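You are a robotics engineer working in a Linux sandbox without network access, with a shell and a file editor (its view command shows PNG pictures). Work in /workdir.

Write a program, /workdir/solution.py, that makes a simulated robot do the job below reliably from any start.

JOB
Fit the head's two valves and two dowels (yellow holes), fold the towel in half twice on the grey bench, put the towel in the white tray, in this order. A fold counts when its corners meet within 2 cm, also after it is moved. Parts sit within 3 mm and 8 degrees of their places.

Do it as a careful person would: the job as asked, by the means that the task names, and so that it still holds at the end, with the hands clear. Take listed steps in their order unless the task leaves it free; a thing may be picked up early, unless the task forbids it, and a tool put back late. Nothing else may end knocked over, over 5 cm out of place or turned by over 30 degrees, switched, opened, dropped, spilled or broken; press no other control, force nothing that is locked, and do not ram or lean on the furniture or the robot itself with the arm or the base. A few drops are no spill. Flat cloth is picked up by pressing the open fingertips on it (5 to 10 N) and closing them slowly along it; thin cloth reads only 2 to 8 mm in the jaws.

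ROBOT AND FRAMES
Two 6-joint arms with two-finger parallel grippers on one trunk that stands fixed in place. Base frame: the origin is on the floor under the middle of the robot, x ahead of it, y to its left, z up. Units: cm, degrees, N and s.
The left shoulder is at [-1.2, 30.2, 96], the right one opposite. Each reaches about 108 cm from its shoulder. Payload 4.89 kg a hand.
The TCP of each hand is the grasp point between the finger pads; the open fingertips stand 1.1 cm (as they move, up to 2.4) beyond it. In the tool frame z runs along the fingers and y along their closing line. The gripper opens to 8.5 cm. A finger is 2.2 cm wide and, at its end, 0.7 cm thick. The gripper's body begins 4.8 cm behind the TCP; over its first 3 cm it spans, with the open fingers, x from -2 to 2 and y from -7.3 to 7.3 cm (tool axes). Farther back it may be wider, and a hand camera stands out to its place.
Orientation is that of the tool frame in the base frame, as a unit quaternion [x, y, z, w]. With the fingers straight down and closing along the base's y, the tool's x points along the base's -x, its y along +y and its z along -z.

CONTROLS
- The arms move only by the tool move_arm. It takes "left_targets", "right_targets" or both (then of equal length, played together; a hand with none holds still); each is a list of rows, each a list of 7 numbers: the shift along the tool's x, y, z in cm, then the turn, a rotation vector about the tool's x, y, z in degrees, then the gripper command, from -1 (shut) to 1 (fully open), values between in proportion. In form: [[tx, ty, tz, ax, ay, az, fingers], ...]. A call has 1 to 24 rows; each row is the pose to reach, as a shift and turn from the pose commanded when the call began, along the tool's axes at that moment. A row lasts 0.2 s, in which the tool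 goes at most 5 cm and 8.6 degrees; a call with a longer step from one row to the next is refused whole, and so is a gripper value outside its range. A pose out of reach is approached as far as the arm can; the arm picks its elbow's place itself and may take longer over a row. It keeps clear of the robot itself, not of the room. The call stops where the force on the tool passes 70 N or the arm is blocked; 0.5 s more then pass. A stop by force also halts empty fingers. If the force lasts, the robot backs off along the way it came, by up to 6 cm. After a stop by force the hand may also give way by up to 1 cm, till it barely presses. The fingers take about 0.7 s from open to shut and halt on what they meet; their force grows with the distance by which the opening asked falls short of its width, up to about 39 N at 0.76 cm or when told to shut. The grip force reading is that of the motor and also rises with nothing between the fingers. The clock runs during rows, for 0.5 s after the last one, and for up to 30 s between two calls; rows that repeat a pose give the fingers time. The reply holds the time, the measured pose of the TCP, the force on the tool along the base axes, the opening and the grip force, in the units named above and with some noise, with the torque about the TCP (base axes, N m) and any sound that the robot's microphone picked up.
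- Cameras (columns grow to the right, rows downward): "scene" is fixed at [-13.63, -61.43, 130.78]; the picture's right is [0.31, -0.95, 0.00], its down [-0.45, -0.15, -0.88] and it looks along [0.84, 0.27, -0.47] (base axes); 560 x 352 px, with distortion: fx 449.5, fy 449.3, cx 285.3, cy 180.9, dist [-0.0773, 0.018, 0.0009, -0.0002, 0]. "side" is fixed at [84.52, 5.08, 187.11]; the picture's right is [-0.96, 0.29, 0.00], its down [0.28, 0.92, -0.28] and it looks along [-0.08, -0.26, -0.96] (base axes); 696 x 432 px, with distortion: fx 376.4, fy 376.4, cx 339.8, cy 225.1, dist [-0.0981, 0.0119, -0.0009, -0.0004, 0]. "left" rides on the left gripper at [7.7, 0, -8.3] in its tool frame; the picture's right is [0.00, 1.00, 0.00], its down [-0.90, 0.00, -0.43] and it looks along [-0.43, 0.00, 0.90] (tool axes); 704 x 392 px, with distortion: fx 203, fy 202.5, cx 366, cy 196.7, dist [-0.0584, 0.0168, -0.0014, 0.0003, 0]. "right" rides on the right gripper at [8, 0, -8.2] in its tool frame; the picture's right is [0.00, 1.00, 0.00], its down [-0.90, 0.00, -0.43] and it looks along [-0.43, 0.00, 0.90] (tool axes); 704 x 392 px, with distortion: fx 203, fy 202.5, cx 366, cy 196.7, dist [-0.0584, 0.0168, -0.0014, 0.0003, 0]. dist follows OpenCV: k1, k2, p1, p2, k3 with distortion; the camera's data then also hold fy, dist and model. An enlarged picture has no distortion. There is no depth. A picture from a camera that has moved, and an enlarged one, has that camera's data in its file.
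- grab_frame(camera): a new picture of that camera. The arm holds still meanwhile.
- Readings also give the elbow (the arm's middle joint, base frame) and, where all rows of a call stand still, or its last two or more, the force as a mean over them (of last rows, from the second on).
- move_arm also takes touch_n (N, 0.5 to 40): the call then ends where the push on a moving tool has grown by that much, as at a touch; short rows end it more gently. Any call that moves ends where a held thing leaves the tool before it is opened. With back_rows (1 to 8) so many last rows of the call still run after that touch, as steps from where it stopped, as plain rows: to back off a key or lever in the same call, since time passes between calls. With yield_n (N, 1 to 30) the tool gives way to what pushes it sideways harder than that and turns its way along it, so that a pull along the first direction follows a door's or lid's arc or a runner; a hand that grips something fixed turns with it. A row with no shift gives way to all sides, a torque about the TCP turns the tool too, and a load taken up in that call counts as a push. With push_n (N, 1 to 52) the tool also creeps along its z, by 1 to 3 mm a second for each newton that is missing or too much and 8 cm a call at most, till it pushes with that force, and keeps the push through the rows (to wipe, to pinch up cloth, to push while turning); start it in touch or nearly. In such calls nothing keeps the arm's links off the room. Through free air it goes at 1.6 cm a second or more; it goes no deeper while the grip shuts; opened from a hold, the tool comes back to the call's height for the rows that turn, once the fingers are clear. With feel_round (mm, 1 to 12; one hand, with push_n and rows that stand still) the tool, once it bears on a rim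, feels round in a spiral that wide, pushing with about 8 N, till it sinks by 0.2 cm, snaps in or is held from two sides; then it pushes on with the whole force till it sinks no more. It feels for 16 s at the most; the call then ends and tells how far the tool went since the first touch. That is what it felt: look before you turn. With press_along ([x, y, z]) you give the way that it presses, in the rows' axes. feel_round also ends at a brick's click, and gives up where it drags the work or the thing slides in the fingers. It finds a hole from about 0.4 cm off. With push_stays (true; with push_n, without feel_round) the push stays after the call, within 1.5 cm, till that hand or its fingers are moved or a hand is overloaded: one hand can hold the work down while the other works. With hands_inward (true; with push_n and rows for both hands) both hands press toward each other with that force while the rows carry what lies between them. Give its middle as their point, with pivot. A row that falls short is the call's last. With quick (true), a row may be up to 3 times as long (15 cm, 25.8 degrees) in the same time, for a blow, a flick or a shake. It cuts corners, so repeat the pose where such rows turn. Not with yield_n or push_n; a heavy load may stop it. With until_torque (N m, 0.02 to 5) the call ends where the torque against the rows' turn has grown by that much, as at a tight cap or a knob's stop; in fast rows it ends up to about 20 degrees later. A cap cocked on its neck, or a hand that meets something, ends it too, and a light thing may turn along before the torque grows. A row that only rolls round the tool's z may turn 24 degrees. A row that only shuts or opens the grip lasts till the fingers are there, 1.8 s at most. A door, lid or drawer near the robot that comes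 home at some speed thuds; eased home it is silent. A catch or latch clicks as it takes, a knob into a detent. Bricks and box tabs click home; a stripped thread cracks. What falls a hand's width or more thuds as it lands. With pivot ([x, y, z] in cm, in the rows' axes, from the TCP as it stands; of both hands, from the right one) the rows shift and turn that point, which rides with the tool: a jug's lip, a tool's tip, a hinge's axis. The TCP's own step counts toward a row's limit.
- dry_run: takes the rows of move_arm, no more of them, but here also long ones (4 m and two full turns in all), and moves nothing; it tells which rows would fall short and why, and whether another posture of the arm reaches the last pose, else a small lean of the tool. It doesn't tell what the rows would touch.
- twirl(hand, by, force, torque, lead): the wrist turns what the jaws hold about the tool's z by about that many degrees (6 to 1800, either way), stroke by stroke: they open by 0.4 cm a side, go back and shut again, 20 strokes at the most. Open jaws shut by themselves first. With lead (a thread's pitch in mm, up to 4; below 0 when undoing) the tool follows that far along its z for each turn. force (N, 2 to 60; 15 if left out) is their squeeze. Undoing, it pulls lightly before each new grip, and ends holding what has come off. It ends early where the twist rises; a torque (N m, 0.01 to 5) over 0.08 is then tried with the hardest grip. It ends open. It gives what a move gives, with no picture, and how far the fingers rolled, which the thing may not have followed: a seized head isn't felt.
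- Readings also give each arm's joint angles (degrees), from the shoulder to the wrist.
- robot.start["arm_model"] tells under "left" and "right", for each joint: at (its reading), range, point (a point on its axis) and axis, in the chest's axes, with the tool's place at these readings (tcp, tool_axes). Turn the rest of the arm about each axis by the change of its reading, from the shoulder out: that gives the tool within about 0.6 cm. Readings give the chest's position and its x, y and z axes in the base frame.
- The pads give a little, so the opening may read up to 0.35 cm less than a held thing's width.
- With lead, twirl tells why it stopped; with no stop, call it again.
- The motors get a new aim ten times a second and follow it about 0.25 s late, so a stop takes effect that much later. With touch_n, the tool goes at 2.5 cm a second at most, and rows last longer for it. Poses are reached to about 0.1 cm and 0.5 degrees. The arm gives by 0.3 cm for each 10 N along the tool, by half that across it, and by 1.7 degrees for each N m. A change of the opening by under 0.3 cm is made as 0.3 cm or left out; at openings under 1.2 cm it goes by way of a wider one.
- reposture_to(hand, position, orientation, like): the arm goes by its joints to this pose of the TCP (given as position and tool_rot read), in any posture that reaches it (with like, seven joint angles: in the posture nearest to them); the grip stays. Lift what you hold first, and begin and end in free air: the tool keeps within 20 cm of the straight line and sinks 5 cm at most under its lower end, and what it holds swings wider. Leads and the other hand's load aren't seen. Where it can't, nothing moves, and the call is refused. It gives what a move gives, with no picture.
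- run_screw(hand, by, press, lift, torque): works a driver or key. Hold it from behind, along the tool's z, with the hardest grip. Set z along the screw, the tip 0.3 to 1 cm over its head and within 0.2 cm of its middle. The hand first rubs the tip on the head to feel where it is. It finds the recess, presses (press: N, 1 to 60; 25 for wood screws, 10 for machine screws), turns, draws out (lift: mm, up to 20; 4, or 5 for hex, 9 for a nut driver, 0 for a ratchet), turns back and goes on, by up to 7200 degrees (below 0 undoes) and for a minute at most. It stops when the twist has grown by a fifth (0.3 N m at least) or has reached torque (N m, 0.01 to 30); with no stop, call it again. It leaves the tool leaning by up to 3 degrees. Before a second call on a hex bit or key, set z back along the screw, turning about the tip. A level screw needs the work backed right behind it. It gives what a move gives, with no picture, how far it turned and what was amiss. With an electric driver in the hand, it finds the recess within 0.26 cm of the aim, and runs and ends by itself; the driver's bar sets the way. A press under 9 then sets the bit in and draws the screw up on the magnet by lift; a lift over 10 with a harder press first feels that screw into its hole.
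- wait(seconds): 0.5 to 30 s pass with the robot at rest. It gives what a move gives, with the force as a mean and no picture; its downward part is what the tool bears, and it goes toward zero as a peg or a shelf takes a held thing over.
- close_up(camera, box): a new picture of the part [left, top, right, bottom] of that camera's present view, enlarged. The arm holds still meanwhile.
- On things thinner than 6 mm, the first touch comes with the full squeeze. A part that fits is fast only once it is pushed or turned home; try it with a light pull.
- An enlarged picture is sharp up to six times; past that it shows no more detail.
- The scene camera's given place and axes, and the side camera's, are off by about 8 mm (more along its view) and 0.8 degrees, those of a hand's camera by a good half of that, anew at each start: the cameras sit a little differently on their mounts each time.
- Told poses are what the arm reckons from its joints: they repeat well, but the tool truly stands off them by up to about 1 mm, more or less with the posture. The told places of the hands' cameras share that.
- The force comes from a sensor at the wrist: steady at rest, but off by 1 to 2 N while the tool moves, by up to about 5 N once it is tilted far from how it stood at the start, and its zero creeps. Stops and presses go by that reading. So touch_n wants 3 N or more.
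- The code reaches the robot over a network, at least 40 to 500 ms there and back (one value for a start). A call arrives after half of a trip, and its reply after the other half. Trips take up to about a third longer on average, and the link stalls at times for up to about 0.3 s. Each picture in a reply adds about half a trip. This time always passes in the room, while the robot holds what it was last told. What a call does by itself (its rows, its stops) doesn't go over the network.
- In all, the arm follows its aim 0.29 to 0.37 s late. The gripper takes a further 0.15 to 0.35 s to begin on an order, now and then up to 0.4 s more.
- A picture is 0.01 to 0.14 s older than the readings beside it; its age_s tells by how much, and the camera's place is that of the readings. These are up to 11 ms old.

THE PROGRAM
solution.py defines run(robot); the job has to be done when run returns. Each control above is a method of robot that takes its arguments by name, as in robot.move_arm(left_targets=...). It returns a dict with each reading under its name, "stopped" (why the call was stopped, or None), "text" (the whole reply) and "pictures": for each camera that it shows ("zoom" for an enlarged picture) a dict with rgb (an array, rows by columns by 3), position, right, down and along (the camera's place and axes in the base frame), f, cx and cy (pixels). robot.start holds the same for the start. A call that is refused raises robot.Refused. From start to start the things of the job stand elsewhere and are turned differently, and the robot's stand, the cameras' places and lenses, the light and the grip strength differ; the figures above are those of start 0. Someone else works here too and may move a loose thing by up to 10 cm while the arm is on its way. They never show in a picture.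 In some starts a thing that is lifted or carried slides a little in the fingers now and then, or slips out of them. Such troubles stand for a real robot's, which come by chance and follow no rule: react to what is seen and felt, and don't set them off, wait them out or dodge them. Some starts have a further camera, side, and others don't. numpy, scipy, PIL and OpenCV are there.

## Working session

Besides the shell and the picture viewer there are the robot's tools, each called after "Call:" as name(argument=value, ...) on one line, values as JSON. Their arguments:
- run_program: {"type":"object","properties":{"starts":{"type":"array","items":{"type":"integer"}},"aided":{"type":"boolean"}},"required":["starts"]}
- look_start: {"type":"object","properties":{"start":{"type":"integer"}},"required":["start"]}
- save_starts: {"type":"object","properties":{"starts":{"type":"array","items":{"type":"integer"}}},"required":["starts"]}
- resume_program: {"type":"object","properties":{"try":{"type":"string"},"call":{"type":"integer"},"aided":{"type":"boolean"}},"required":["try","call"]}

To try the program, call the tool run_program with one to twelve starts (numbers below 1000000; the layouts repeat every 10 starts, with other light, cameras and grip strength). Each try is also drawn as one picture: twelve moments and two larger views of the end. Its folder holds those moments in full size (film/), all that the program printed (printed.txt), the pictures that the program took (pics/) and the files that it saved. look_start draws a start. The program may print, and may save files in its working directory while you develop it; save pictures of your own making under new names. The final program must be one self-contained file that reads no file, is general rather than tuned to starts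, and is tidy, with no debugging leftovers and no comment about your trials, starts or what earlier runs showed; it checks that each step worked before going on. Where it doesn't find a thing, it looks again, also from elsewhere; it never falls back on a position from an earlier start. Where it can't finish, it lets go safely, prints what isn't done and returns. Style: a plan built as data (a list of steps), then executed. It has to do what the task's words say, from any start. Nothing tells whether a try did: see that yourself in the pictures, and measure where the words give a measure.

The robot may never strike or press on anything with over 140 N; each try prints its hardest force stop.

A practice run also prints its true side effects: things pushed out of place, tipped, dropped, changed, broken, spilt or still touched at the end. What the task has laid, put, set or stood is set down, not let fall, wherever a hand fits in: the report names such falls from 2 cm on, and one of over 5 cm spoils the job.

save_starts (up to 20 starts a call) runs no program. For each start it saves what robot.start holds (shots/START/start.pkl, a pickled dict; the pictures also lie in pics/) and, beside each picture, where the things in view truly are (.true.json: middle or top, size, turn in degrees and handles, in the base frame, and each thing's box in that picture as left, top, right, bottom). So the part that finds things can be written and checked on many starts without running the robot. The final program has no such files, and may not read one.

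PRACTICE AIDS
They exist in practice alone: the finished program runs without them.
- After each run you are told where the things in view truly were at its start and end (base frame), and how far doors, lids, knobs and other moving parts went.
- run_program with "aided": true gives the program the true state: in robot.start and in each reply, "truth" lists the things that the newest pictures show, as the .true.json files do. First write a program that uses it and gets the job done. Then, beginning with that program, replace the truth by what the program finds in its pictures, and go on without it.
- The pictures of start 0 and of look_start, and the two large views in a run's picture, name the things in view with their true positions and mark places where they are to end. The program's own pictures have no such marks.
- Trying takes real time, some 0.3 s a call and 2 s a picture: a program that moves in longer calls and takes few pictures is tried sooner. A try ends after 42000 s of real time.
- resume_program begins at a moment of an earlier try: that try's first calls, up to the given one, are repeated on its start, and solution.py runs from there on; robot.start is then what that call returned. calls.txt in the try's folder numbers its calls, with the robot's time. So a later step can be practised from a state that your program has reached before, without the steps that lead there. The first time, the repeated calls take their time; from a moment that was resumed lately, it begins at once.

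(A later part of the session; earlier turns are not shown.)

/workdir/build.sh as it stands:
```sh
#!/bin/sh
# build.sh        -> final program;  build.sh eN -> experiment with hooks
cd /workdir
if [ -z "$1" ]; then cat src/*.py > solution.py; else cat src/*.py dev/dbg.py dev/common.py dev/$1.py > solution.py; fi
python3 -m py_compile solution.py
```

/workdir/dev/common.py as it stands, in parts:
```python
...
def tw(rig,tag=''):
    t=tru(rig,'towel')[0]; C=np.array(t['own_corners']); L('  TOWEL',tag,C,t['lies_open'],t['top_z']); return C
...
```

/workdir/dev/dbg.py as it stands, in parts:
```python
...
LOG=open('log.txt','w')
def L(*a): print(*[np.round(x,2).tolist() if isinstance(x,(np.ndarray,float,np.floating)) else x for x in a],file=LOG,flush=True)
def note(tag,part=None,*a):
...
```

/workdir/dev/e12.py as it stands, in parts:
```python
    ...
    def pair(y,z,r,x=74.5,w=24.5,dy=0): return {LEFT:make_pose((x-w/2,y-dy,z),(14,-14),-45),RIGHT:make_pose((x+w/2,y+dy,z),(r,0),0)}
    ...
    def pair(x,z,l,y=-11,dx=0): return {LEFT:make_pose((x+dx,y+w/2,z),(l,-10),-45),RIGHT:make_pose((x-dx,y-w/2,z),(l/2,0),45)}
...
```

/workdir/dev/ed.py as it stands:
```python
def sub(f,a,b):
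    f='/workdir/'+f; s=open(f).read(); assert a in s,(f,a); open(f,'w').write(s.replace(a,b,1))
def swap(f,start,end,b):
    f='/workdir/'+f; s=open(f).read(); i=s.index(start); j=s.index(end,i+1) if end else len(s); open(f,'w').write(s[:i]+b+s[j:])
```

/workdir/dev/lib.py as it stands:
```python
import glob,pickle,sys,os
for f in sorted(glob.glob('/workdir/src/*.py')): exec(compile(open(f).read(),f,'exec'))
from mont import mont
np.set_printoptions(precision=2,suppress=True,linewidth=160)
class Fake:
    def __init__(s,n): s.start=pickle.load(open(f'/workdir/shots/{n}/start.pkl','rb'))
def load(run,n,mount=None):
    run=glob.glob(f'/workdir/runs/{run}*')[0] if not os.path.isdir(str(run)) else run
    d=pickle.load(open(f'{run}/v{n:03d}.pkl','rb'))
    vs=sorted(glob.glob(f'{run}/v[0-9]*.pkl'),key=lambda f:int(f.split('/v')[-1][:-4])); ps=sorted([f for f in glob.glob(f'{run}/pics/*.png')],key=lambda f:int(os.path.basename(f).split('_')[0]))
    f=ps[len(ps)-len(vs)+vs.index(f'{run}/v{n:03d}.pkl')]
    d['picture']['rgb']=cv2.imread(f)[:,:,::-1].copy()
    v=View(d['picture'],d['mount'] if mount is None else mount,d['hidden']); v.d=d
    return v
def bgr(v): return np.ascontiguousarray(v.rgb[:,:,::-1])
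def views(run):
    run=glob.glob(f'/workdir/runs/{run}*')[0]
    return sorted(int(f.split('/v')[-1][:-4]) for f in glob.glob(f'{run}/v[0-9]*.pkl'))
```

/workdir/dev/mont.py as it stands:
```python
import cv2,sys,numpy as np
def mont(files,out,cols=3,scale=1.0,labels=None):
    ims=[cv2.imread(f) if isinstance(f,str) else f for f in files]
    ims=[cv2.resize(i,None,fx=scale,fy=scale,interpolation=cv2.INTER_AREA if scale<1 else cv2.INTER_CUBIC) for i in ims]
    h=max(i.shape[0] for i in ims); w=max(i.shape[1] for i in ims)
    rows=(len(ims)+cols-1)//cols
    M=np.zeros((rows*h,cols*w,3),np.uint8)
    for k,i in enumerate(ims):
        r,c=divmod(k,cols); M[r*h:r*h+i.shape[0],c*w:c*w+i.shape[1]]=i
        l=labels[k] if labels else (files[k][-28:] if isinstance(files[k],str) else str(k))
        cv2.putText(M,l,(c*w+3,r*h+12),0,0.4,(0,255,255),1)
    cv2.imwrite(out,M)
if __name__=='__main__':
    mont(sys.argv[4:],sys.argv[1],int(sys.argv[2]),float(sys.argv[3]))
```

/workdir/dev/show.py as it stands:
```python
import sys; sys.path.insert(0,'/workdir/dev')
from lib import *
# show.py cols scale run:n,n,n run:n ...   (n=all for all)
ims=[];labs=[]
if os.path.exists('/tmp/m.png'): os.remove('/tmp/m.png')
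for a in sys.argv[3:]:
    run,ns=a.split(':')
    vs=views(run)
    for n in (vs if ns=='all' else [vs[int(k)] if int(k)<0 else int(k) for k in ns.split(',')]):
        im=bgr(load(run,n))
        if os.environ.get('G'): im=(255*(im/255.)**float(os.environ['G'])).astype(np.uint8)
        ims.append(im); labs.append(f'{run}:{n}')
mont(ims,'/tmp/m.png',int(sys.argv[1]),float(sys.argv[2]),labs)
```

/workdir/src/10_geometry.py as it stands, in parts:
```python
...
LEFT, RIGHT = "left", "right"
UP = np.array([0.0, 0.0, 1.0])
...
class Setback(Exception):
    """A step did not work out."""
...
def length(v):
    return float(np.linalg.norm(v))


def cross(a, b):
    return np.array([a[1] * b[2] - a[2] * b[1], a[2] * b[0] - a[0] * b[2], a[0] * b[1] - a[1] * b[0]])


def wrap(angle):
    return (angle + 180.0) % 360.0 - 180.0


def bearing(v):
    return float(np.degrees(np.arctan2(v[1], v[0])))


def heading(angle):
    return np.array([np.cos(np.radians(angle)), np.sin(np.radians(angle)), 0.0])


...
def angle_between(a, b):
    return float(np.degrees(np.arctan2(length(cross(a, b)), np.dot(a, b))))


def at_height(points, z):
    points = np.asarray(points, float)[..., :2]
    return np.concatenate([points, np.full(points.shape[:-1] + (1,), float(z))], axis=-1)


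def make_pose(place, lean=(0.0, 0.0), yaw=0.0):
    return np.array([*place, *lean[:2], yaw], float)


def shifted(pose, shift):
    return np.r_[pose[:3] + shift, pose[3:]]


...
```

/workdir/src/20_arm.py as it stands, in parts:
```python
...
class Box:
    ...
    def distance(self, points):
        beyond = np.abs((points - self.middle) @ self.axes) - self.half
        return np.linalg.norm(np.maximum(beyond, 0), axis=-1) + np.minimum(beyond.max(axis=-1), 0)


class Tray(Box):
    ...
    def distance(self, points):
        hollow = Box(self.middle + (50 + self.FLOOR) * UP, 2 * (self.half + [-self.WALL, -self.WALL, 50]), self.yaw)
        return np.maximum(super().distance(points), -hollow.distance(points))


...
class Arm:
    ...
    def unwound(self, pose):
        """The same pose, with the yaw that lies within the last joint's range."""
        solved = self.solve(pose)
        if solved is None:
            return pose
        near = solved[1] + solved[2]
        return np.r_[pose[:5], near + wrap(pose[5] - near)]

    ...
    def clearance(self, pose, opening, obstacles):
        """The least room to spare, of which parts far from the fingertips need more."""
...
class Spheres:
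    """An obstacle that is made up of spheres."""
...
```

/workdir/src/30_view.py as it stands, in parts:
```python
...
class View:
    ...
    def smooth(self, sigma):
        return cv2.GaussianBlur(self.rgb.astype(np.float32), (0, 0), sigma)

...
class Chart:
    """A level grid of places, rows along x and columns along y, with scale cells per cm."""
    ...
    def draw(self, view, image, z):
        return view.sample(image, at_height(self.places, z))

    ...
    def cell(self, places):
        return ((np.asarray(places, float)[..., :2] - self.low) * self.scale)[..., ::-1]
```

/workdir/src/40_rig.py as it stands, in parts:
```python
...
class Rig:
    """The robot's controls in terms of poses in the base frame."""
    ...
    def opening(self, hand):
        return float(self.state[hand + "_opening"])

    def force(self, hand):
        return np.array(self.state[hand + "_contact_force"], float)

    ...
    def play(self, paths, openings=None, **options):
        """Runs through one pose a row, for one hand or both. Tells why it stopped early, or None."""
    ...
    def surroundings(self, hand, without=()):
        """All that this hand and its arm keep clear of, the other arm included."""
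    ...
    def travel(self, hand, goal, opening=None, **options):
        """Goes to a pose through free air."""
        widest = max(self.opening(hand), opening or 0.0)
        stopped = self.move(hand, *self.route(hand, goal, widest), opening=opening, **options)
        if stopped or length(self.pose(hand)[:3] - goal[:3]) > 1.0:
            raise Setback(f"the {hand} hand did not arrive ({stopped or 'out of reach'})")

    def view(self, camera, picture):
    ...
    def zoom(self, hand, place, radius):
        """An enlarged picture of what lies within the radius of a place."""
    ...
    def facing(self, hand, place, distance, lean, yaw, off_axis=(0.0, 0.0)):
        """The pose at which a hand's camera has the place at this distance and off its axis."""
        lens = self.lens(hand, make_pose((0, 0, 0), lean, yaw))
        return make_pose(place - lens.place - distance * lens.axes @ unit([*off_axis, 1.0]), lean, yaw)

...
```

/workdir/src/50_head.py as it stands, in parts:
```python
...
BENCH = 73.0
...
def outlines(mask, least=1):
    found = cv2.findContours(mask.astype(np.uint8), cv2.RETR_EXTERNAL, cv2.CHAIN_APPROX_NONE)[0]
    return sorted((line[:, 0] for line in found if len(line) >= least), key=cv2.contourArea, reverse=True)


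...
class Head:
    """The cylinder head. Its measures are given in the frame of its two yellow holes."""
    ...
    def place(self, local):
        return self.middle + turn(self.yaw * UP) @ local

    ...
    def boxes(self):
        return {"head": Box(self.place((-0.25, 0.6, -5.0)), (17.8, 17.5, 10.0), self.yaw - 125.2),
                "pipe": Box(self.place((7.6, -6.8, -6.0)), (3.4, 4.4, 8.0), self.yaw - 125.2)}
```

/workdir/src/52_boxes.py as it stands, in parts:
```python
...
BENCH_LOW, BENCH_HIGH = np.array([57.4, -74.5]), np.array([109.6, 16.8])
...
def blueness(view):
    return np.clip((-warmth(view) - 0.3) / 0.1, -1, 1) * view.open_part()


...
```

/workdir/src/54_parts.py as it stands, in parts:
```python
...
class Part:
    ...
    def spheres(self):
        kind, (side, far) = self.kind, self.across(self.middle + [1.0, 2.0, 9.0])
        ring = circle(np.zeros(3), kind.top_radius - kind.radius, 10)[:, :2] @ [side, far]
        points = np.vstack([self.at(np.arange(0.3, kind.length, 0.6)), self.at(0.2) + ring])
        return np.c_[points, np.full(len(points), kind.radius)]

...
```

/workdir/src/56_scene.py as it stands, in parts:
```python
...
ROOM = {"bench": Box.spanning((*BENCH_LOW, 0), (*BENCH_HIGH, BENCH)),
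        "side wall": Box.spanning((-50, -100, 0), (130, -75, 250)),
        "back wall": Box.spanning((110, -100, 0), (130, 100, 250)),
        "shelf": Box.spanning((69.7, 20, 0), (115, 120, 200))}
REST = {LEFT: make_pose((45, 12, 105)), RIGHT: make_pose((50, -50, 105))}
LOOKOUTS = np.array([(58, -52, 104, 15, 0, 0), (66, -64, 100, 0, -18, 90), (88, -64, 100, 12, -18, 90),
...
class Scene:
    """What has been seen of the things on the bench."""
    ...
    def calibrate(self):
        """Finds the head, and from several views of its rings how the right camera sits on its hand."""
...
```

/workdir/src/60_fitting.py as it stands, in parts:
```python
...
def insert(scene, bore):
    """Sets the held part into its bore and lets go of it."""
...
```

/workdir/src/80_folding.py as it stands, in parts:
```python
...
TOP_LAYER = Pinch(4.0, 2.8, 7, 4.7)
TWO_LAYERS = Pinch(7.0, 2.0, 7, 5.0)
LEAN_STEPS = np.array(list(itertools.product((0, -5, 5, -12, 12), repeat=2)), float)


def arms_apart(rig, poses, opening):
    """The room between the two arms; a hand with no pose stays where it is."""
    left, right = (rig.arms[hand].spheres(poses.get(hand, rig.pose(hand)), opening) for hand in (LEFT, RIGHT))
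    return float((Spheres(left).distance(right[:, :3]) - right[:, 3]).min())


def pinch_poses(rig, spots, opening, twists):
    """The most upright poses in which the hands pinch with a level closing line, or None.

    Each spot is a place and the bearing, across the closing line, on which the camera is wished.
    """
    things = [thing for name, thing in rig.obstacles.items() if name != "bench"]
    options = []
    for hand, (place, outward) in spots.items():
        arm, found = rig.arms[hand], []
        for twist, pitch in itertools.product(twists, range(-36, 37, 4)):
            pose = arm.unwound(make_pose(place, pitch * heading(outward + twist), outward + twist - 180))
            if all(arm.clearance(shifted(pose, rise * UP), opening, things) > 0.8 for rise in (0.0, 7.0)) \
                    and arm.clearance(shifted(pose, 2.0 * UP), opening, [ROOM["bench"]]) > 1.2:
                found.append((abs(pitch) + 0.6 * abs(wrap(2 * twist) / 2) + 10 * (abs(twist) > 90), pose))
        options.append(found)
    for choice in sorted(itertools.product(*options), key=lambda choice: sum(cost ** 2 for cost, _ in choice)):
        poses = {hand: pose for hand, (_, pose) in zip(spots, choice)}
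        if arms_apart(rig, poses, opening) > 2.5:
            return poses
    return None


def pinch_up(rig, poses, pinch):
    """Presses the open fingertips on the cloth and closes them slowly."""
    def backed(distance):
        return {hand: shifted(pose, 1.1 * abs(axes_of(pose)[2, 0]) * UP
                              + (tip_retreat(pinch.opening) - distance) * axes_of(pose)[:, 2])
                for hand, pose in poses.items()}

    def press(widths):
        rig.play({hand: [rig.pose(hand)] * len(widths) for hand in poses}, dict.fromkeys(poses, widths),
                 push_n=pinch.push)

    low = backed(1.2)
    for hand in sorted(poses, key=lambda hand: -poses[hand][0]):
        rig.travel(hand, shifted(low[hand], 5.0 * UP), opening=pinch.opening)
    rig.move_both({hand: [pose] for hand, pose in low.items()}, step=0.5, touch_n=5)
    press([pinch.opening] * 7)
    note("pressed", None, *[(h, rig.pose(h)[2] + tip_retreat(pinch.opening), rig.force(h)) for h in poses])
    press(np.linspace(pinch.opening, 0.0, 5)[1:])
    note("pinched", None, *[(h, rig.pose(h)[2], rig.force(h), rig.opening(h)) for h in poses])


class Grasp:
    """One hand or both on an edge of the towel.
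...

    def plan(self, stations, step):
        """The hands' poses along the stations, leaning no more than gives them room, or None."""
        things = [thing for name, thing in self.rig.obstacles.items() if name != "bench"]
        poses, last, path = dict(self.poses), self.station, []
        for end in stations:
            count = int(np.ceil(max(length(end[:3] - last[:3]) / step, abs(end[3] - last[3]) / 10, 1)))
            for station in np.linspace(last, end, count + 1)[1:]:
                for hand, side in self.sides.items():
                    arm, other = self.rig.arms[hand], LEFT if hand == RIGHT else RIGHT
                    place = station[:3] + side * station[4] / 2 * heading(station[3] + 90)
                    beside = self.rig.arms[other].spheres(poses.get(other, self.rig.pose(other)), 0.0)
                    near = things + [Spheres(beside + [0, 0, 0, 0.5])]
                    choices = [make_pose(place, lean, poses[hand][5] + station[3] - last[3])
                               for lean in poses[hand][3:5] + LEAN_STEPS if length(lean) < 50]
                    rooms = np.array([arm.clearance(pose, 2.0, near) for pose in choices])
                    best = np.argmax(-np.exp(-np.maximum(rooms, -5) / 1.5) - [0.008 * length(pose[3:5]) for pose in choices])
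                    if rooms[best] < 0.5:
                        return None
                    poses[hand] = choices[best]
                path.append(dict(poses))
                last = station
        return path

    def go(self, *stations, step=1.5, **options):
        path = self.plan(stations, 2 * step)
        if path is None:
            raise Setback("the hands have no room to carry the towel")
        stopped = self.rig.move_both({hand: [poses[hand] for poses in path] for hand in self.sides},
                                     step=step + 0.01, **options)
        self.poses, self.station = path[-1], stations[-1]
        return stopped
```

View /tmp/m.png

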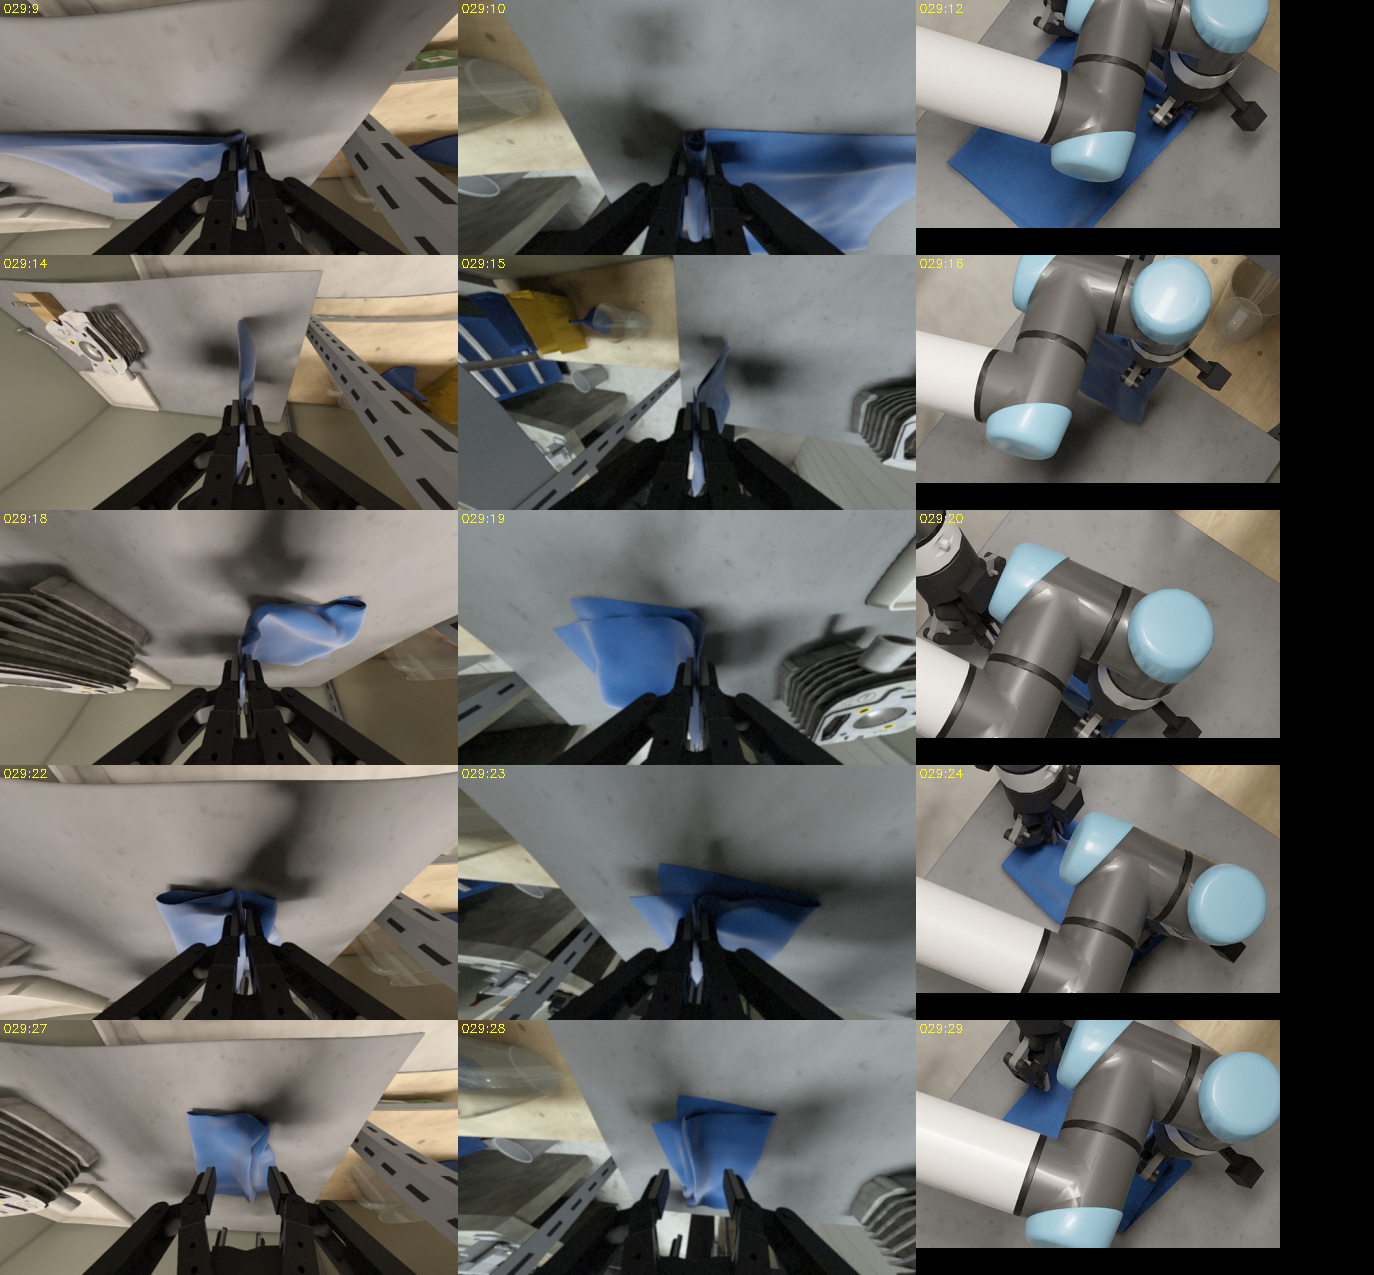

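```bash
cd /workdir
cat > src/70_cloth.py <<'E'
# ---------------------------------------------------------------- finding the towel

TOWEL_LENGTH, TOWEL_WIDTH = 39.5, 29.3
CLOTH = BENCH + 0.2
Corner = namedtuple("Corner", "index tip inward reach")


def fit_line(points):
    """A point on the line through some level points, and its direction from the first to the last."""
    *way, x, y = cv2.fitLine(points[:, :2].astype(np.float32), cv2.DIST_L1, 0, 0.01, 0.01)[:, 0]
    way = at_height(way, 0.0)
    return np.array([x, y, points[0, 2]]), way * np.sign(way @ (points[-1] - points[0]))


def meeting(first, second):
    """The point in which two level lines meet."""
    return first[0] + first[1] * cross(second[0] - first[0], second[1])[2] / cross(first[1], second[1])[2]


class Outline:
    """The towel as views show it on a level: points on its outline, anticlockwise, and how rough it looks."""

    PER_CM = 4

    def __init__(self, views, level=CLOTH):
        self.chart = chart = Chart(BENCH_LOW - [8, 0], BENCH_HIGH + [0, 2], 8)
        blue = np.array([chart.draw(view, blueness(view), level) for view in views])
        self.mask = ndimage.binary_opening((blue.min(axis=0) > -0.1) & (blue.max(axis=0) > 0.1), iterations=2)
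        lines = outlines(self.mask, 20 * chart.scale)
        if not lines:
            raise Setback("the towel is not to be seen")
        line = ndimage.gaussian_filter1d(chart.place(lines[0]), 1.5, axis=0, mode="wrap")
        self.area = cv2.contourArea(line.astype(np.float32), oriented=True)
        run = np.r_[0, np.cumsum(np.linalg.norm(np.diff(line, axis=0), axis=1))]
        even = np.arange(0, run[-1], 1 / self.PER_CM)
        self.points = at_height(np.transpose([np.interp(even, run, values) for values in line.T]), level)
        self.middle = self.points.mean(axis=0)
        nearest = min(views, key=lambda view: length((view.place - self.middle)[:2]))
        shade = chart.draw(nearest, np.log(nearest.smooth(0.6) + 12), level)
        slopes = [ndimage.gaussian_gradient_magnitude(shade[..., k], 1.5) * chart.scale for k in range(3)]
        self.slope = np.where(self.mask, np.mean(slopes, axis=0), 1.0)

    def stretch(self, index, start, end):
        """The outline's points from start to end, in cm after a point of it."""
        return self.points[(index + np.arange(int(start * self.PER_CM), int(end * self.PER_CM) + 1)) % len(self.points)]

    def roughness(self, places):
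        cells = self.chart.cell(np.reshape(places, (-1, 3))).T[::-1]
        return np.minimum(ndimage.map_coordinates(self.slope, cells, order=1, cval=1.0), 1.0)

    def corners(self):
        """The square corners, each with how far the cloth lies flat from it, the flattest first."""
        ahead, behind = (np.roll(self.points, way * 2 * self.PER_CM, axis=0) - self.points for way in (-1, 1))
        bend = np.degrees(np.arctan2(np.cross(ahead, behind)[:, 2], -(ahead * behind).sum(axis=1)))
        found = []
        for index in np.flatnonzero((bend > 55) & (bend == ndimage.maximum_filter1d(bend, 17, mode="wrap"))):
            before, after = fit_line(self.stretch(index, -4, -0.75)), fit_line(self.stretch(index, 0.75, 4))
            if abs(angle_between(before[1], after[1]) - 90) > 20:
                continue
            tip, inward = meeting(before, after), bearing(after[1] - before[1])
            ways = np.array([heading(inward + angle) for angle in range(-24, 25, 4)])
            reach = next(reach for reach in np.arange(2.0, 99.0, 0.25)
                         if self.roughness(tip + reach * ways).mean() > 0.12)
            if length(tip - self.points[index]) < 0.8:
                found.append(Corner(index, tip, inward, reach))
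        return sorted(found, key=lambda corner: -corner.reach)


E
cat > /tmp/h.py <<'E'
import sys; sys.path.insert(0,'/workdir/dev')
from lib import *
import time
ims=[]
for s in range(10):
    v=load(f'028_start{s}',17); t=time.time(); o=Outline([v]); cs=o.corners()
    C=np.array([t for t in v.d['truth'] if t['name']=='towel'][0]['own_corners'])
    print(s,round(time.time()-t,2),round(o.area),[(c.tip[:2].round(1).tolist(),round(c.inward),float(c.reach)) for c in cs],C[3])
    im=cv2.cvtColor((255*(1-np.clip(o.slope*2,0,1))).astype(np.uint8),cv2.COLOR_GRAY2BGR)
    ims.append(np.ascontiguousarray(im[50:430,360:][::-1,::-1]))
mont(ims,'/tmp/m.png',5,0.8,[str(s) for s in range(10)])
E
python3 /tmp/h.py
```

```text
0 0.12 361 [([77.8, 8.8], -54, 9.5), ([99.0, -8.5], 157, 2.25), ([75.6, -7.1], 22, 2.0), ([80.1, -13.9], 47, 2.0), ([89.4, -16.0], 131, 2.0)] [78.   8.6 73.1]
1 0.1 385 [([75.1, 2.6], -55, 8.0), ([75.6, -20.2], 50, 2.0)] [75.3  2.6 73.1]
2 0.08 418 [([68.1, 0.1], -33, 9.5), ([90.1, -21.4], 147, 3.25), ([79.9, -23.1], 76, 2.0)] [68.3  0.  73.1]
3 0.08 413 [([62.9, -10.4], 3, 10.5), ([88.1, -2.1], -147, 5.5), ([85.9, -21.9], 149, 2.0)] [ 63.  -10.3  73.1]
4 0.08 414 [([65.4, -0.0], 0, 9.0), ([82.0, -14.6], 73, 2.0), ([88.6, -14.5], 109, 2.0)] [65.4  0.1 73.1]
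5 0.08 370 [([74.6, 9.6], -42, 9.0), ([98.4, -2.2], 176, 4.25), ([80.5, -12.2], 52, 2.5)] [74.7  9.6 73.1]
6 0.08 356 [([63.1, -5.2], -14, 9.25), ([71.0, -19.1], 63, 2.0)] [63.2 -5.2 73.1]
7 0.08 406 [([72.9, 4.9], -25, 9.75)] [73.1  5.1 73.1]
8 0.08 400 [([61.5, 2.0], -31, 3.5), ([71.6, -18.4], 72, 2.0), ([82.2, -16.4], 159, 2.0), ([86.5, 0.7], -147, 2.0)] [61.6  1.9 73.1]
9 0.08 365 [([70.5, 5.0], -42, 9.5), ([71.0, -11.5], 38, 2.0)] [70.6  5.3 73.1]
```

View /tmp/m.png

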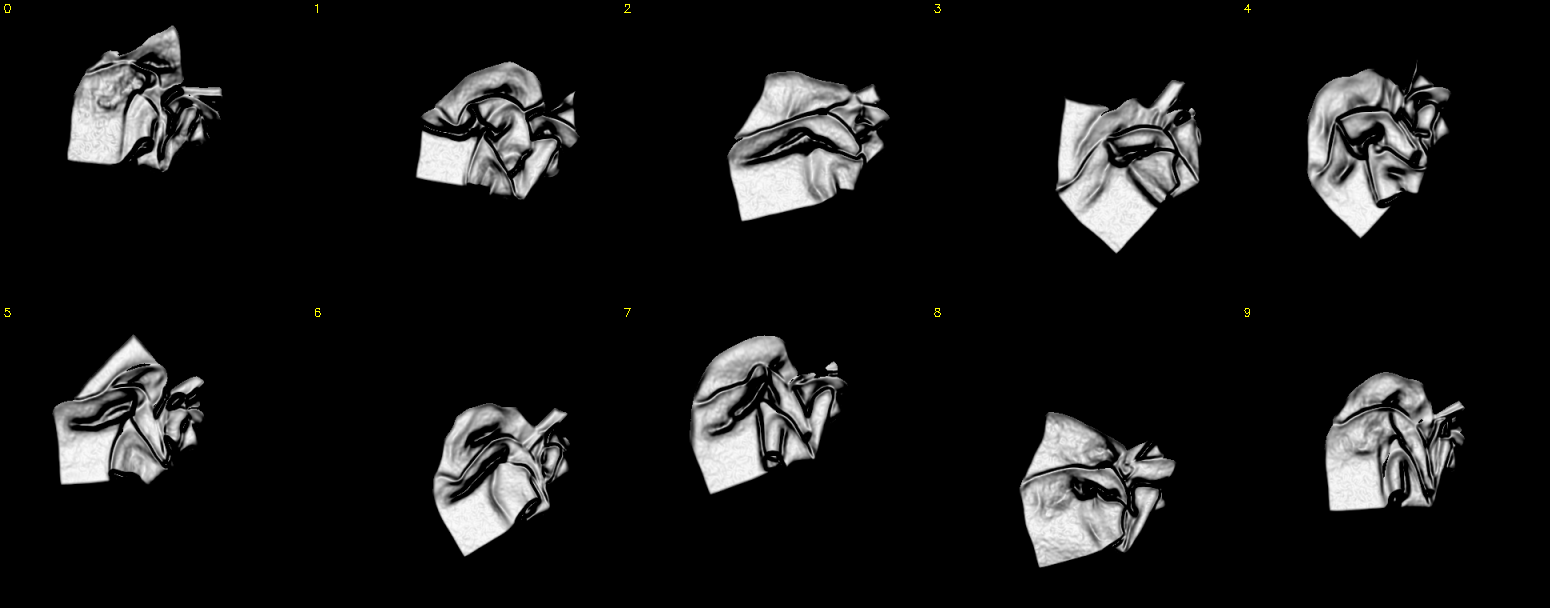

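```bash
cd /workdir/dev && python3 - <<'E'
from ed import *
swap('src/70_cloth.py',"        nearest = min(views","    def stretch",'''        slopes = []
        for view in views:
            shade = chart.draw(view, np.log(view.smooth(0.6) + 12), level)
            slopes.append(np.mean([ndimage.gaussian_gradient_magnitude(shade[..., k], 1.5) for k in range(3)], axis=0))
        slope = chart.scale * np.average(slopes, axis=0, weights=ndimage.minimum_filter(blue > 0.9, (1, 7, 7)) + 1e-4)
        self.slope = np.where(self.mask, slope, 1.0)

''')
sub('src/70_cloth.py','.mean() > 0.12','.mean() > 0.22')
swap('src/80_folding.py',"def arms_apart","def pinch_up",'''def pinch_poses(rig, spots, opening, twists):
    """The most upright poses in which the hands pinch with a level closing line, or None.

    Each spot is a place and the bearing, across the closing line, on which the camera is wished.
    """
    options = []
    for hand, (place, outward) in spots.items():
        arm, things, found = rig.arms[hand], rig.surroundings(hand, ["bench", *spots]), []
        for twist, pitch in itertools.product(twists, range(-35, 36, 5)):
            pose = arm.unwound(make_pose(place, pitch * heading(outward + twist), outward + twist - 180))
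            if (all(arm.clearance(shifted(pose, rise * UP), opening, things) > 1.0 for rise in (0.0, 8.0))
                    and arm.clearance(shifted(pose, 2.0 * UP), opening, [ROOM["bench"]]) > 1.2):
                cost = pitch ** 2 + (0.3 * wrap(2 * twist)) ** 2 + 200 * (abs(twist) > 90)
                found.append((cost, pose, arm.spheres(pose, opening)))
        options.append(found)
    for choice in sorted(itertools.product(*options), key=lambda choice: sum(option[0] for option in choice)):
        first, last = choice[0][2], choice[-1][2]
        if first is last or (Spheres(first).distance(last[:, :3]) - last[:, 3]).min() > 3.0:
            return {hand: option[1] for hand, option in zip(spots, choice)}
    return None


''')
sub('src/80_folding.py','''                    choices = [make_pose(place, lean, poses[hand][5] + station[3] - last[3])
                               for lean in poses[hand][3:5] + LEAN_STEPS if length(lean) < 50]
''','''                    yaw = poses[hand][5] + station[3] - last[3]
                    yaw += np.clip(wrap(2 * (station[3] + 90 - yaw)) / 2, -6, 6)
                    choices = [make_pose(place, lean, yaw) for lean in poses[hand][3:5] + LEAN_STEPS]
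''')
open('/workdir/src/84_towel.py','w').write('''# ---------------------------------------------------------------- folding the towel

TOWEL_VIEWS = (((20, -8), 0), ((0, 25), 45), ((0, 0), 150))
FROM_SIDE = 2.3
TURNED_PINCHES = (0, 30, -30, 60, -60, 180, 150, -150)


def look_at_towel(rig, middle=(77, -5, BENCH)):
    rig.travel(LEFT, REST[LEFT])
    views = []
    for lean, yaw in TOWEL_VIEWS[::1 if rig.pose(RIGHT)[5] < 75 else -1]:
        rig.travel(RIGHT, rig.facing(RIGHT, np.array(middle), 44, lean, yaw, (0.0, -0.35)), opening=0.0)
        views.append(rig.zoom(RIGHT, np.array(middle), 22))
    return Outline(views)


def corner_spot(corner, way):
    """Where to pinch at a corner for the edge that leaves it anticlockwise (1) or clockwise (-1)."""
    along, body = corner.inward - 45 * way, corner.inward + 45 * way
    return corner.tip + FROM_SIDE * heading(along) + TOP_LAYER.inset * heading(body), along + 180


def edge_spots(outline, corner):
    """Pairs of spots at a corner and far along an edge from it, those on the calmest cloth first."""
    found = []
    for way, run in itertools.product((1, -1), range(16, 28, 2)):
        point, along = fit_line(outline.stretch(corner.index, way * run - 2, way * run + 2))
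        inward = cross(UP, along)
        footprint = [point + a * along + b * inward for a in np.arange(-2, 2.1, 0.25) for b in np.arange(0.7, 6, 0.25)]
        passed = outline.stretch(corner.index, *sorted((way * 3, way * run)))
        passed = passed + np.array([0.1, 0.2, 0.3])[:, None, None] * (outline.middle - passed)
        cost = outline.roughness(footprint).mean() + outline.roughness(passed).mean() - 0.008 * run
        spots = corner_spot(corner, way), (point + TOP_LAYER.inset * inward, bearing(way * along))
        if length(spots[0][0] - spots[1][0]) > 12:
            found.append((cost, spots))
    return [spots for _, spots in sorted(found, key=lambda pair: pair[0])]


def by_hands(spots):
    return dict(zip((RIGHT, LEFT), sorted(spots, key=lambda spot: spot[0] @ heading(125))))


class Lane:
    """A stretch of the bench along which the hanging towel is laid, from its start toward a bearing."""

    def __init__(self, start, body):
        self.start, self.body = at_height(start, BENCH), body

    def station(self, along, height, span):
        return np.array([*(self.start + along * heading(self.body) + height * UP), self.body, span])

    def laying(self, span):
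        """The stations at which the towel hangs free and at which its lower half lies."""
        upper = TOWEL_LENGTH / 2 - TOP_LAYER.hem
        return [self.station(-2.0, TOWEL_LENGTH - 1.5, span), self.station(TOWEL_LENGTH / 2 + 0.25 * upper, 0.85 * upper, span)]


def hang_and_lay(rig, poses, body, span=None):
    grasp = Grasp(rig, poses, body)
    lifted = grasp.station + [0, 0, 10, 0, 0]
    for start, body in (((75, 6), -90), ((75, 10), -90)):
        lane = Lane(start, lifted[3] + wrap(body - lifted[3]))
        hanging, laid = lane.laying(lifted[4])
        if grasp.plan([lifted, hanging, *lane.laying(25)], 3):
            break
    else:
        raise Setback("no lane")
    pinch_up(rig, poses, TOP_LAYER)
    note("go", None, grasp.go(lifted, hanging, step=2), rig.opening(LEFT), rig.opening(RIGHT))
    if span is None:
        note("stretch", None, grasp.go(lane.laying(25)[0], step=0.2, touch_n=3))
        grasp.settle()
        note("span", None, lifted[4], grasp.station[4], rig.force(LEFT), rig.force(RIGHT))
    grasp.go(lane.laying(grasp.station[4] - 0.5)[1])
    return grasp, lane


def spread(rig, outline):
    for spots in edge_spots(outline, outline.corners()[0]):
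        poses = pinch_poses(rig, by_hands(spots), TOP_LAYER.opening, TURNED_PINCHES)
        note("spots", None, spots, poses)
        if poses:
            break
    grasp, lane = hang_and_lay(rig, poses, bearing(2 * outline.middle - spots[0][0] - spots[1][0]))
    span = grasp.station[4]
    grasp.go(lane.station(TOWEL_LENGTH / 2 + 3, 7, span), lane.station(TOWEL_LENGTH / 2 - 5, 2.5, span))
    grasp.let_go()


''')
sub('src/80_folding.py','''        self.poses, self.station = path[-1], stations[-1]
        return stopped
''','''        self.poses, self.station = path[-1], stations[-1]
        return stopped

    def settle(self):
        self.__init__(self.rig, {hand: self.rig.pose(hand) for hand in self.sides}, self.station[3])

    def let_go(self, opening=4.0):
        self.rig.play({hand: [self.rig.pose(hand)] for hand in self.sides}, dict.fromkeys(self.sides, [opening]))
        self.go(self.station + [0, 0, 7, 0, 0])
''')
sub('src/80_folding.py','''length(end[:3] - last[:3]) / step,''','''length((end - last)[[0, 1, 2, 4]]) / step,''')
sub('src/80_folding.py','''self.plan(stations, 2 * step)''','''self.plan(stations, 3.0)''')
sub('src/56_scene.py','make_pose((45, 12, 105))','make_pose((42, 20, 100))')
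E
cat > e24.py <<'E'
def run(robot):
    rig=Rig(robot); scene=Scene(rig)
    rig.travel(LEFT,REST[LEFT]); scene.calibrate()
    spread(rig,look_at_towel(rig)); note('spread')
    o=look_at_towel(rig); tw(rig); note('corners',None,[(c.tip[:2].round(1).tolist(),round(c.inward),float(c.reach)) for c in o.corners()])
E
python3 - <<'E'
from ed import *
sub('dev/dbg.py',"def L(*a): print(*[np.round(x,2).tolist() if isinstance(x,(np.ndarray,float,np.floating)) else x for x in a],file=LOG,flush=True)",'''def _r(x):
    if isinstance(x,(np.ndarray,float,np.floating)): return np.round(x,2).tolist()
    if isinstance(x,dict): return {k:_r(v) for k,v in x.items()}
    if isinstance(x,(list,tuple)): return [_r(v) for v in x]
    return x
def L(*a): print(*[_r(x) for x in a],file=LOG,flush=True)''')
E
cd ..; ./build.sh e24; cat > /tmp/h.py <<'E'
import sys; sys.path.insert(0,'/workdir/dev')
from lib import *
import time
cal=pickle.load(open('/workdir/dev/cal028.pkl','rb'))
for s in range(10):
    rig=Rig(Fake(s)); rig.obstacles.update(ROOM); rig.obstacles.update(Head(cal[s][0]).boxes())
    v=load(f'028_start{s}',17); t=time.time(); o=Outline([v])
    for k,spots in enumerate(edge_spots(o,o.corners()[0])):
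        poses=pinch_poses(rig,by_hands(spots),4,TURNED_PINCHES)
        if poses: break
    g=Grasp(rig,poses,bearing(2*o.middle-spots[0][0]-spots[1][0])); lifted=g.station+[0,0,10,0,0]
    lane=Lane((75,6),lifted[3]+wrap(-90-lifted[3]))
    print(s,k,[p[[0,1,3,4,5]].round().astype(int).tolist() for p in poses.values()],g.station[3:].round(),bool(g.plan([lifted,lane.laying(lifted[4])[0],*lane.laying(25)],3)),round(time.time()-t,1))
E
python3 /tmp/h.py
```

```text
0 0 [[91, 2, 7, 19, 69], [80, 6, 30, -5, -9]] [-107.   12.] True 0.7
1 0 [[78, -18, -2, 10, 104], [77, 0, 2, 10, -100]] [ 2. 18.] True 0.7
2 0 [[89, -6, 0, 0, 149], [71, -2, 15, 3, 12]] [-103.   19.] True 0.6
3 0 [[85, -5, -5, 1, 171], [67, -11, 19, 6, 18]] [-72.  19.] False 0.4
4 0 [[87, 4, 9, -3, 160], [69, 0, 24, 7, 15]] [-75.  18.] False 0.3
5 0 [[93, -1, 19, -6, 163], [77, 7, 22, -11, -27]] [-115.   18.] True 0.6
6 0 [[79, -4, -15, 3, 167], [67, -6, 13, 8, 31]] [-79.  12.] False 0.3
7 0 [[94, 0, 1, 35, 88], [76, 3, 24, 8, 20]] [-99.  18.] True 0.6
8 0 [[83, -2, -10, 2, 168], [64, 0, 5, 1, 14]] [-94.  18.] True 0.7
9 0 [[85, 1, -7, 13, 117], [73, 2, 15, 1, 3]] [-97.  12.] True 0.7
```

```bash
cd /workdir/dev && python3 - <<'E'
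from ed import *
swap('src/80_folding.py','    def plan(self','    def go(self','''    def leaning(self, hand, poses):
        """The hand's pose, leaning a little otherwise if it then stands more upright or has more room."""
        rig = self.rig
        things = rig.surroundings(hand, ["bench", *poses])
        for other in poses.keys() - {hand}:
            spheres = rig.arms[other].spheres(poses[other], 2.0)
            things += [] if spheres is None else [Spheres(spheres)]
        choices = [make_pose(poses[hand][:3], lean, poses[hand][5]) for lean in poses[hand][3:5] + LEAN_STEPS]
        rooms = np.array([rig.arms[hand].clearance(pose, 2.0, things) for pose in choices])
        best = np.argmin(3 * np.exp(-rooms / 2) + [0.008 * length(pose[3:5]) for pose in choices])
        return choices[best], rooms[best]

    def plan(self, stations):
        """The hands' poses along the stations, or None where they have no room."""
        poses, last, path = dict(self.poses), self.station, []
        for end in stations:
            count = int(np.ceil(max(length((end - last)[[0, 1, 2, 4]]) / 3, abs(end[3] - last[3]) / 10, 1)))
            for station in np.linspace(last, end, count + 1)[1:]:
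                for hand, side in self.sides.items():
                    yaw = poses[hand][5] + station[3] - last[3]
                    poses[hand] = make_pose(station[:3] + side * station[4] / 2 * heading(station[3] + 90),
                                            poses[hand][3:5], yaw + np.clip(wrap(2 * (station[3] + 90 - yaw)) / 2, -6, 6))
                for hand in self.sides:
                    poses[hand], room = self.leaning(hand, poses)
                    if room < 0.8:
                        note("no room", None, hand, poses, room)
                        return None
                path.append(dict(poses))
                last = station
        return path

''')
sub('src/80_folding.py','self.plan(stations, 3.0)','self.plan(stations)')
sub('src/84_towel.py','*lane.laying(25)], 3)','*lane.laying(25)])')
sub('src/84_towel.py','''        cost = outline.roughness(footprint).mean() + outline.roughness(passed).mean() - 0.008 * run
        spots = corner_spot(corner, way), (point + TOP_LAYER.inset * inward, bearing(way * along))
        if length(spots[0][0] - spots[1][0]) > 12:
            found.append((cost, spots))
''','''        spots = corner_spot(corner, way), (point + TOP_LAYER.inset * inward, bearing(way * along))
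        span = length(spots[0][0] - spots[1][0])
        if span > 12:
            found.append((outline.roughness(footprint).mean() + 2 * outline.roughness(passed).mean() - 0.04 * span, spots))
''')
sub('src/84_towel.py','range(16, 28, 2)','range(16, 30, 2)')
sub('dev/lib.py','from mont','def note(*a): print(*a)\nfrom mont')
E
sed -i 's/\],3))/]))/' /tmp/h.py; python3 /tmp/h.py; cd ..; ./build.sh e24
```

```text
0 0 [[92, 1, 6, 19, 74], [80, 6, 30, -5, -9]] [-110.   13.] True 0.7
no room None left {'right': array([ 66.53,   5.19, 108.47,  14.57,  42.7 ,   8.32]), 'left': array([  83.96,    7.74,  108.47,   18.74,   29.85, -171.68])} 0.2847225956299573
1 0 [[78, -18, -2, 10, 104], [77, 0, 2, 10, -100]] [ 2. 18.] False 0.5
2 0 [[89, -6, 0, 0, 149], [71, -2, 15, 3, 12]] [-103.   19.] True 0.7
no room None right {'right': array([ 84.93,  -4.51,  80.7 ,  -4.94,   0.75, 189.41]), 'left': array([ 66.56, -10.58,  80.7 ,  24.06, -10.95,  18.28])} -100.0
3 0 [[85, -5, -5, 1, 171], [67, -11, 19, 6, 18]] [-72.  19.] False 0.4
4 0 [[88, 3, -5, 25, 101], [69, 0, 4, 4, 45]] [-80.  19.] True 0.6
5 0 [[96, -3, 19, -5, 164], [77, 7, 25, 1, 3]] [-119.   21.] True 0.6
6 0 [[79, -4, -15, 3, 167], [67, -6, 13, 8, 31]] [-79.  12.] True 0.8
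7 0 [[94, -1, 3, 35, 85], [76, 3, 24, 8, 20]] [-103.   19.] True 0.6
8 0 [[83, -2, -10, 2, 168], [64, 0, 5, 1, 14]] [-94.  18.] True 0.7
9 0 [[86, 0, 0, 0, 147], [73, 2, 25, 1, 3]] [-99.  13.] True 0.7
```

```bash
cd /workdir/dev && python3 - <<'E'
from ed import *
sub('src/80_folding.py','''LEAN_STEPS = np.array(list(itertools.product((0, -5, 5, -12, 12), repeat=2)), float)''','''WRIST_STEPS = np.array([*itertools.product((0, -5, 5, -12, 12), (0, -5, 5, -12, 12), (0,)),
                        *itertools.product((0, -8, 8), (0,), (-12, 12))], float)''')
sub('src/80_folding.py','''        choices = [make_pose(poses[hand][:3], lean, poses[hand][5]) for lean in poses[hand][3:5] + LEAN_STEPS]
''','''        choices = poses[hand] + np.pad(WRIST_STEPS, ((0, 0), (3, 0)))
''')
sub('src/80_folding.py','''+ [0.008 * length(pose[3:5]) for pose in choices])''','''+ 0.008 * np.hypot(*choices[:, 3:5].T) + 0.02 * np.abs(WRIST_STEPS[:, 2]))''')
E
python3 /tmp/h.py | cut -c1-100; cd ..; ./build.sh e24
```

```text
0 0 [[92, 1, 6, 19, 74], [80, 6, 30, -5, -9]] [-110.   13.] True 0.8
no room None left {'right': array([ 66.53,   5.19, 108.47,  14.57,  42.7 ,   8.32]), 'left': array([
1 0 [[78, -18, -2, 10, 104], [77, 0, 2, 10, -100]] [ 2. 18.] False 0.5
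2 0 [[89, -6, 0, 0, 149], [71, -2, 15, 3, 12]] [-103.   19.] True 0.8
3 0 [[85, -5, -5, 1, 171], [67, -11, 19, 6, 18]] [-72.  19.] True 0.8
4 0 [[88, 3, -5, 25, 101], [69, 0, 4, 4, 45]] [-80.  19.] True 0.7
5 0 [[96, -3, 19, -5, 164], [77, 7, 25, 1, 3]] [-119.   21.] True 0.7
6 0 [[79, -4, -15, 3, 167], [67, -6, 13, 8, 31]] [-79.  12.] True 0.8
7 0 [[94, -1, 3, 35, 85], [76, 3, 24, 8, 20]] [-103.   19.] True 0.7
8 0 [[83, -2, -10, 2, 168], [64, 0, 5, 1, 14]] [-94.  18.] True 0.8
9 0 [[86, 0, 0, 0, 147], [73, 2, 25, 1, 3]] [-99.  13.] True 0.8
```

Call:
run_program(starts=[0,6], aided=true)

```text
start 0: the program ran to its end; ended at 90 s after 42 calls; force stops 0; side effects: none; picture: runs/030_start0/film.png
truly, at the start (base frame, cm): scraped cylinder head middle [69.5, -38.2, 78.0], turned -144.0 degrees; big lapped valve middle [66.7, -69.8, 73.8], turned 112.0 degrees; small lapped valve middle [75.7, -69.7, 73.7], turned 166.0 degrees; dowel sleeve middle [63.4, -57.9, 77.6], turned -94.0 degrees; dowel sleeve middle [63.1, -61.3, 77.6], turned -94.0 degrees; towel middle [84.3, -5.0, 74.8], its own corners [[82.3, -8.0, 73.1], [85.6, -15.5, 75.6], [96.4, -8.4, 73.1], [78.0, 8.6, 73.1]], 30% lying open; grey bench top [83.4, -28.8, 73.0], turned -90.0 degrees; white tray top [96.5, -58.4, 73.4], turned -89.0 degrees; valve block middle [68.0, -59.9, 75.2], turned -94.0 degrees
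truly, at the end (base frame, cm): scraped cylinder head middle [69.5, -38.2, 78.0], turned -144.0 degrees; big lapped valve middle [66.7, -69.8, 73.8], turned 112.0 degrees; small lapped valve middle [75.7, -69.7, 73.7], turned 166.0 degrees; dowel sleeve middle [63.4, -57.9, 77.6], turned -94.0 degrees; dowel sleeve middle [63.1, -61.3, 77.6], turned -94.0 degrees; towel middle [75.0, -8.3, 73.8], its own corners [[64.4, 6.4, 73.9], [82.3, 6.9, 73.1], [89.8, -10.7, 73.2], [60.8, -8.6, 73.1]], 45% lying open; grey bench top [83.4, -28.8, 73.0], turned -90.0 degrees; white tray top [96.5, -58.4, 73.4], turned -89.0 degrees; duct tape middle [88.4, 35.6, 112.1], turned -91.0 degrees

start 6: the program ran to its end; ended at 87 s after 42 calls; force stops 0; side effects: none; picture: runs/030_start6/film.png
truly, at the start (base frame, cm): scraped cylinder head middle [70.4, -42.0, 78.0], turned -14.0 degrees; big lapped valve middle [76.3, -59.1, 73.8], turned -70.0 degrees; small lapped valve middle [62.7, -59.8, 73.7], turned 86.0 degrees; dowel sleeve middle [68.7, -65.1, 77.6], turned -93.0 degrees; dowel sleeve middle [68.5, -68.5, 77.6], turned -93.0 degrees; towel middle [76.1, -12.8, 74.9], its own corners [[75.7, -16.2, 73.1], [83.9, -20.7, 75.8], [84.2, -5.9, 73.1], [63.2, -5.2, 73.1]], 29% lying open; grey bench top [83.5, -28.8, 73.0], turned -90.0 degrees; white tray top [94.6, -52.8, 73.4], turned -91.0 degrees
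truly, at the end (base frame, cm): scraped cylinder head middle [70.4, -42.0, 78.0], turned -14.0 degrees; big lapped valve middle [76.3, -59.1, 73.8], turned -70.0 degrees; small lapped valve middle [62.7, -59.8, 73.7], turned 86.0 degrees; dowel sleeve middle [68.7, -65.1, 77.6], turned -93.0 degrees; dowel sleeve middle [68.5, -68.5, 77.6], turned -93.0 degrees; towel middle [79.3, -8.7, 73.8], its own corners [[69.3, 6.7, 73.7], [92.9, 4.1, 73.1], [80.4, -9.8, 73.2], [64.0, -8.2, 73.2]], 48% lying open; grey bench top [83.5, -28.8, 73.0], turned -90.0 degrees; white tray top [94.6, -52.8, 73.4], turned -91.0 degrees; duct tape middle [88.4, 35.6, 112.1], turned -91.0 degrees
```

```bash
cd /workdir/dev; cat ../runs/030*/log.txt | cut -c1-250; G=0.7 python3 show.py 3 0.6 030_start0:-3,-2,-1 030_start6:-3,-2,-1
```

```text
15 20s calibrated 12 [64.06, -35.77, 72.67, -38.65, -0.16, 0.95, -0.1, -0.09, -0.35, -0.37] [0.08, 0.28]
22 30s spots [[[79.81, 5.63, 73.2], 171.42], [[94.42, -6.77, 73.2], -61.29]] {'right': [94.42, -6.77, 73.2, 17.09, -10.39, 148.71], 'left': [79.81, 5.63, 73.2, 29.66, -4.47, -8.58]}
26 42s pressed ['right', 73.49, [-1.4, 0.6, 8.2]] ['left', 73.75, [-2.2, 1.2, 5.3]]
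27 54s pinched ['right', 73.42, [1.1, 0.3, 7.8], 0.25] ['left', 73.65, [-2.2, 1.2, 7.2], 0.31]
29 62s go None 0.25 0.19
30 66s stretch stopped in row 15 (left hand): the force on the tool changed by as much as was asked; the commanded pose now lies on the row's line, as far along as the tool got
30 66s span 19.16 24.19 [0.6, -0.1, -0.8] [-1.1, -0.2, 1.4]
35 79s spread
  TOWEL  [[64.4, 6.4, 73.9], [82.3, 6.9, 73.1], [89.8, -10.7, 73.2], [60.8, -8.6, 73.1]] 0.45 77.3
42 90s corners [[[62.0, -18.9], 50, 25.25], [[64.5, 6.5], -51, 14.0], [[85.4, -18.0], 122, 10.75], [[82.2, 7.2], -119, 5.5]]
15 20s calibrated 12 [68.78, -39.32, 72.05, -47.8, 0.42, 0.06, 0.63, -0.29, -0.08, 0.67] [0.15, 0.39]
22 31s spots [[[66.75, -6.48, 73.2], 209.79], [[82.8, -6.49, 73.2], -88.09]] {'right': [82.8, -6.49, 73.2, -0.83, 24.99, 91.91], 'left': [66.75, -6.48, 73.2, -0.0, -0.0, 29.79]}
26 43s pressed ['right', 73.63, [-0.6, -0.8, 6.5]] ['left', 73.07, [-1.2, 0.5, 9.3]]
27 52s pinched ['right', 73.65, [0.6, 0.8, 7.9], 0.24] ['left', 73.07, [1.0, -1.1, 7.1], 0.24]
29 60s go None 0.24 0.24
30 62s stretch stopped in row 9 (right hand): the force on the tool changed by as much as was asked; the commanded pose now lies on the row's line, as far along as the tool got
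30 62s span 16.06 18.51 [1.9, -0.1, 0.4] [-2.9, 0.8, -0.1]
35 76s spread
  TOWEL  [[69.3, 6.7, 73.7], [92.9, 4.1, 73.1], [80.4, -9.8, 73.2], [64.0, -8.2, 73.2]] 0.48 77.2
42 87s corners [[[65.8, -18.8], 50, 23.0], [[69.5, 7.0], -58, 12.75], [[89.7, -19.3], 122, 7.25], [[92.9, 4.0], -129, 5.0], [[64.2, -8.9], -25, 2.0]]
```

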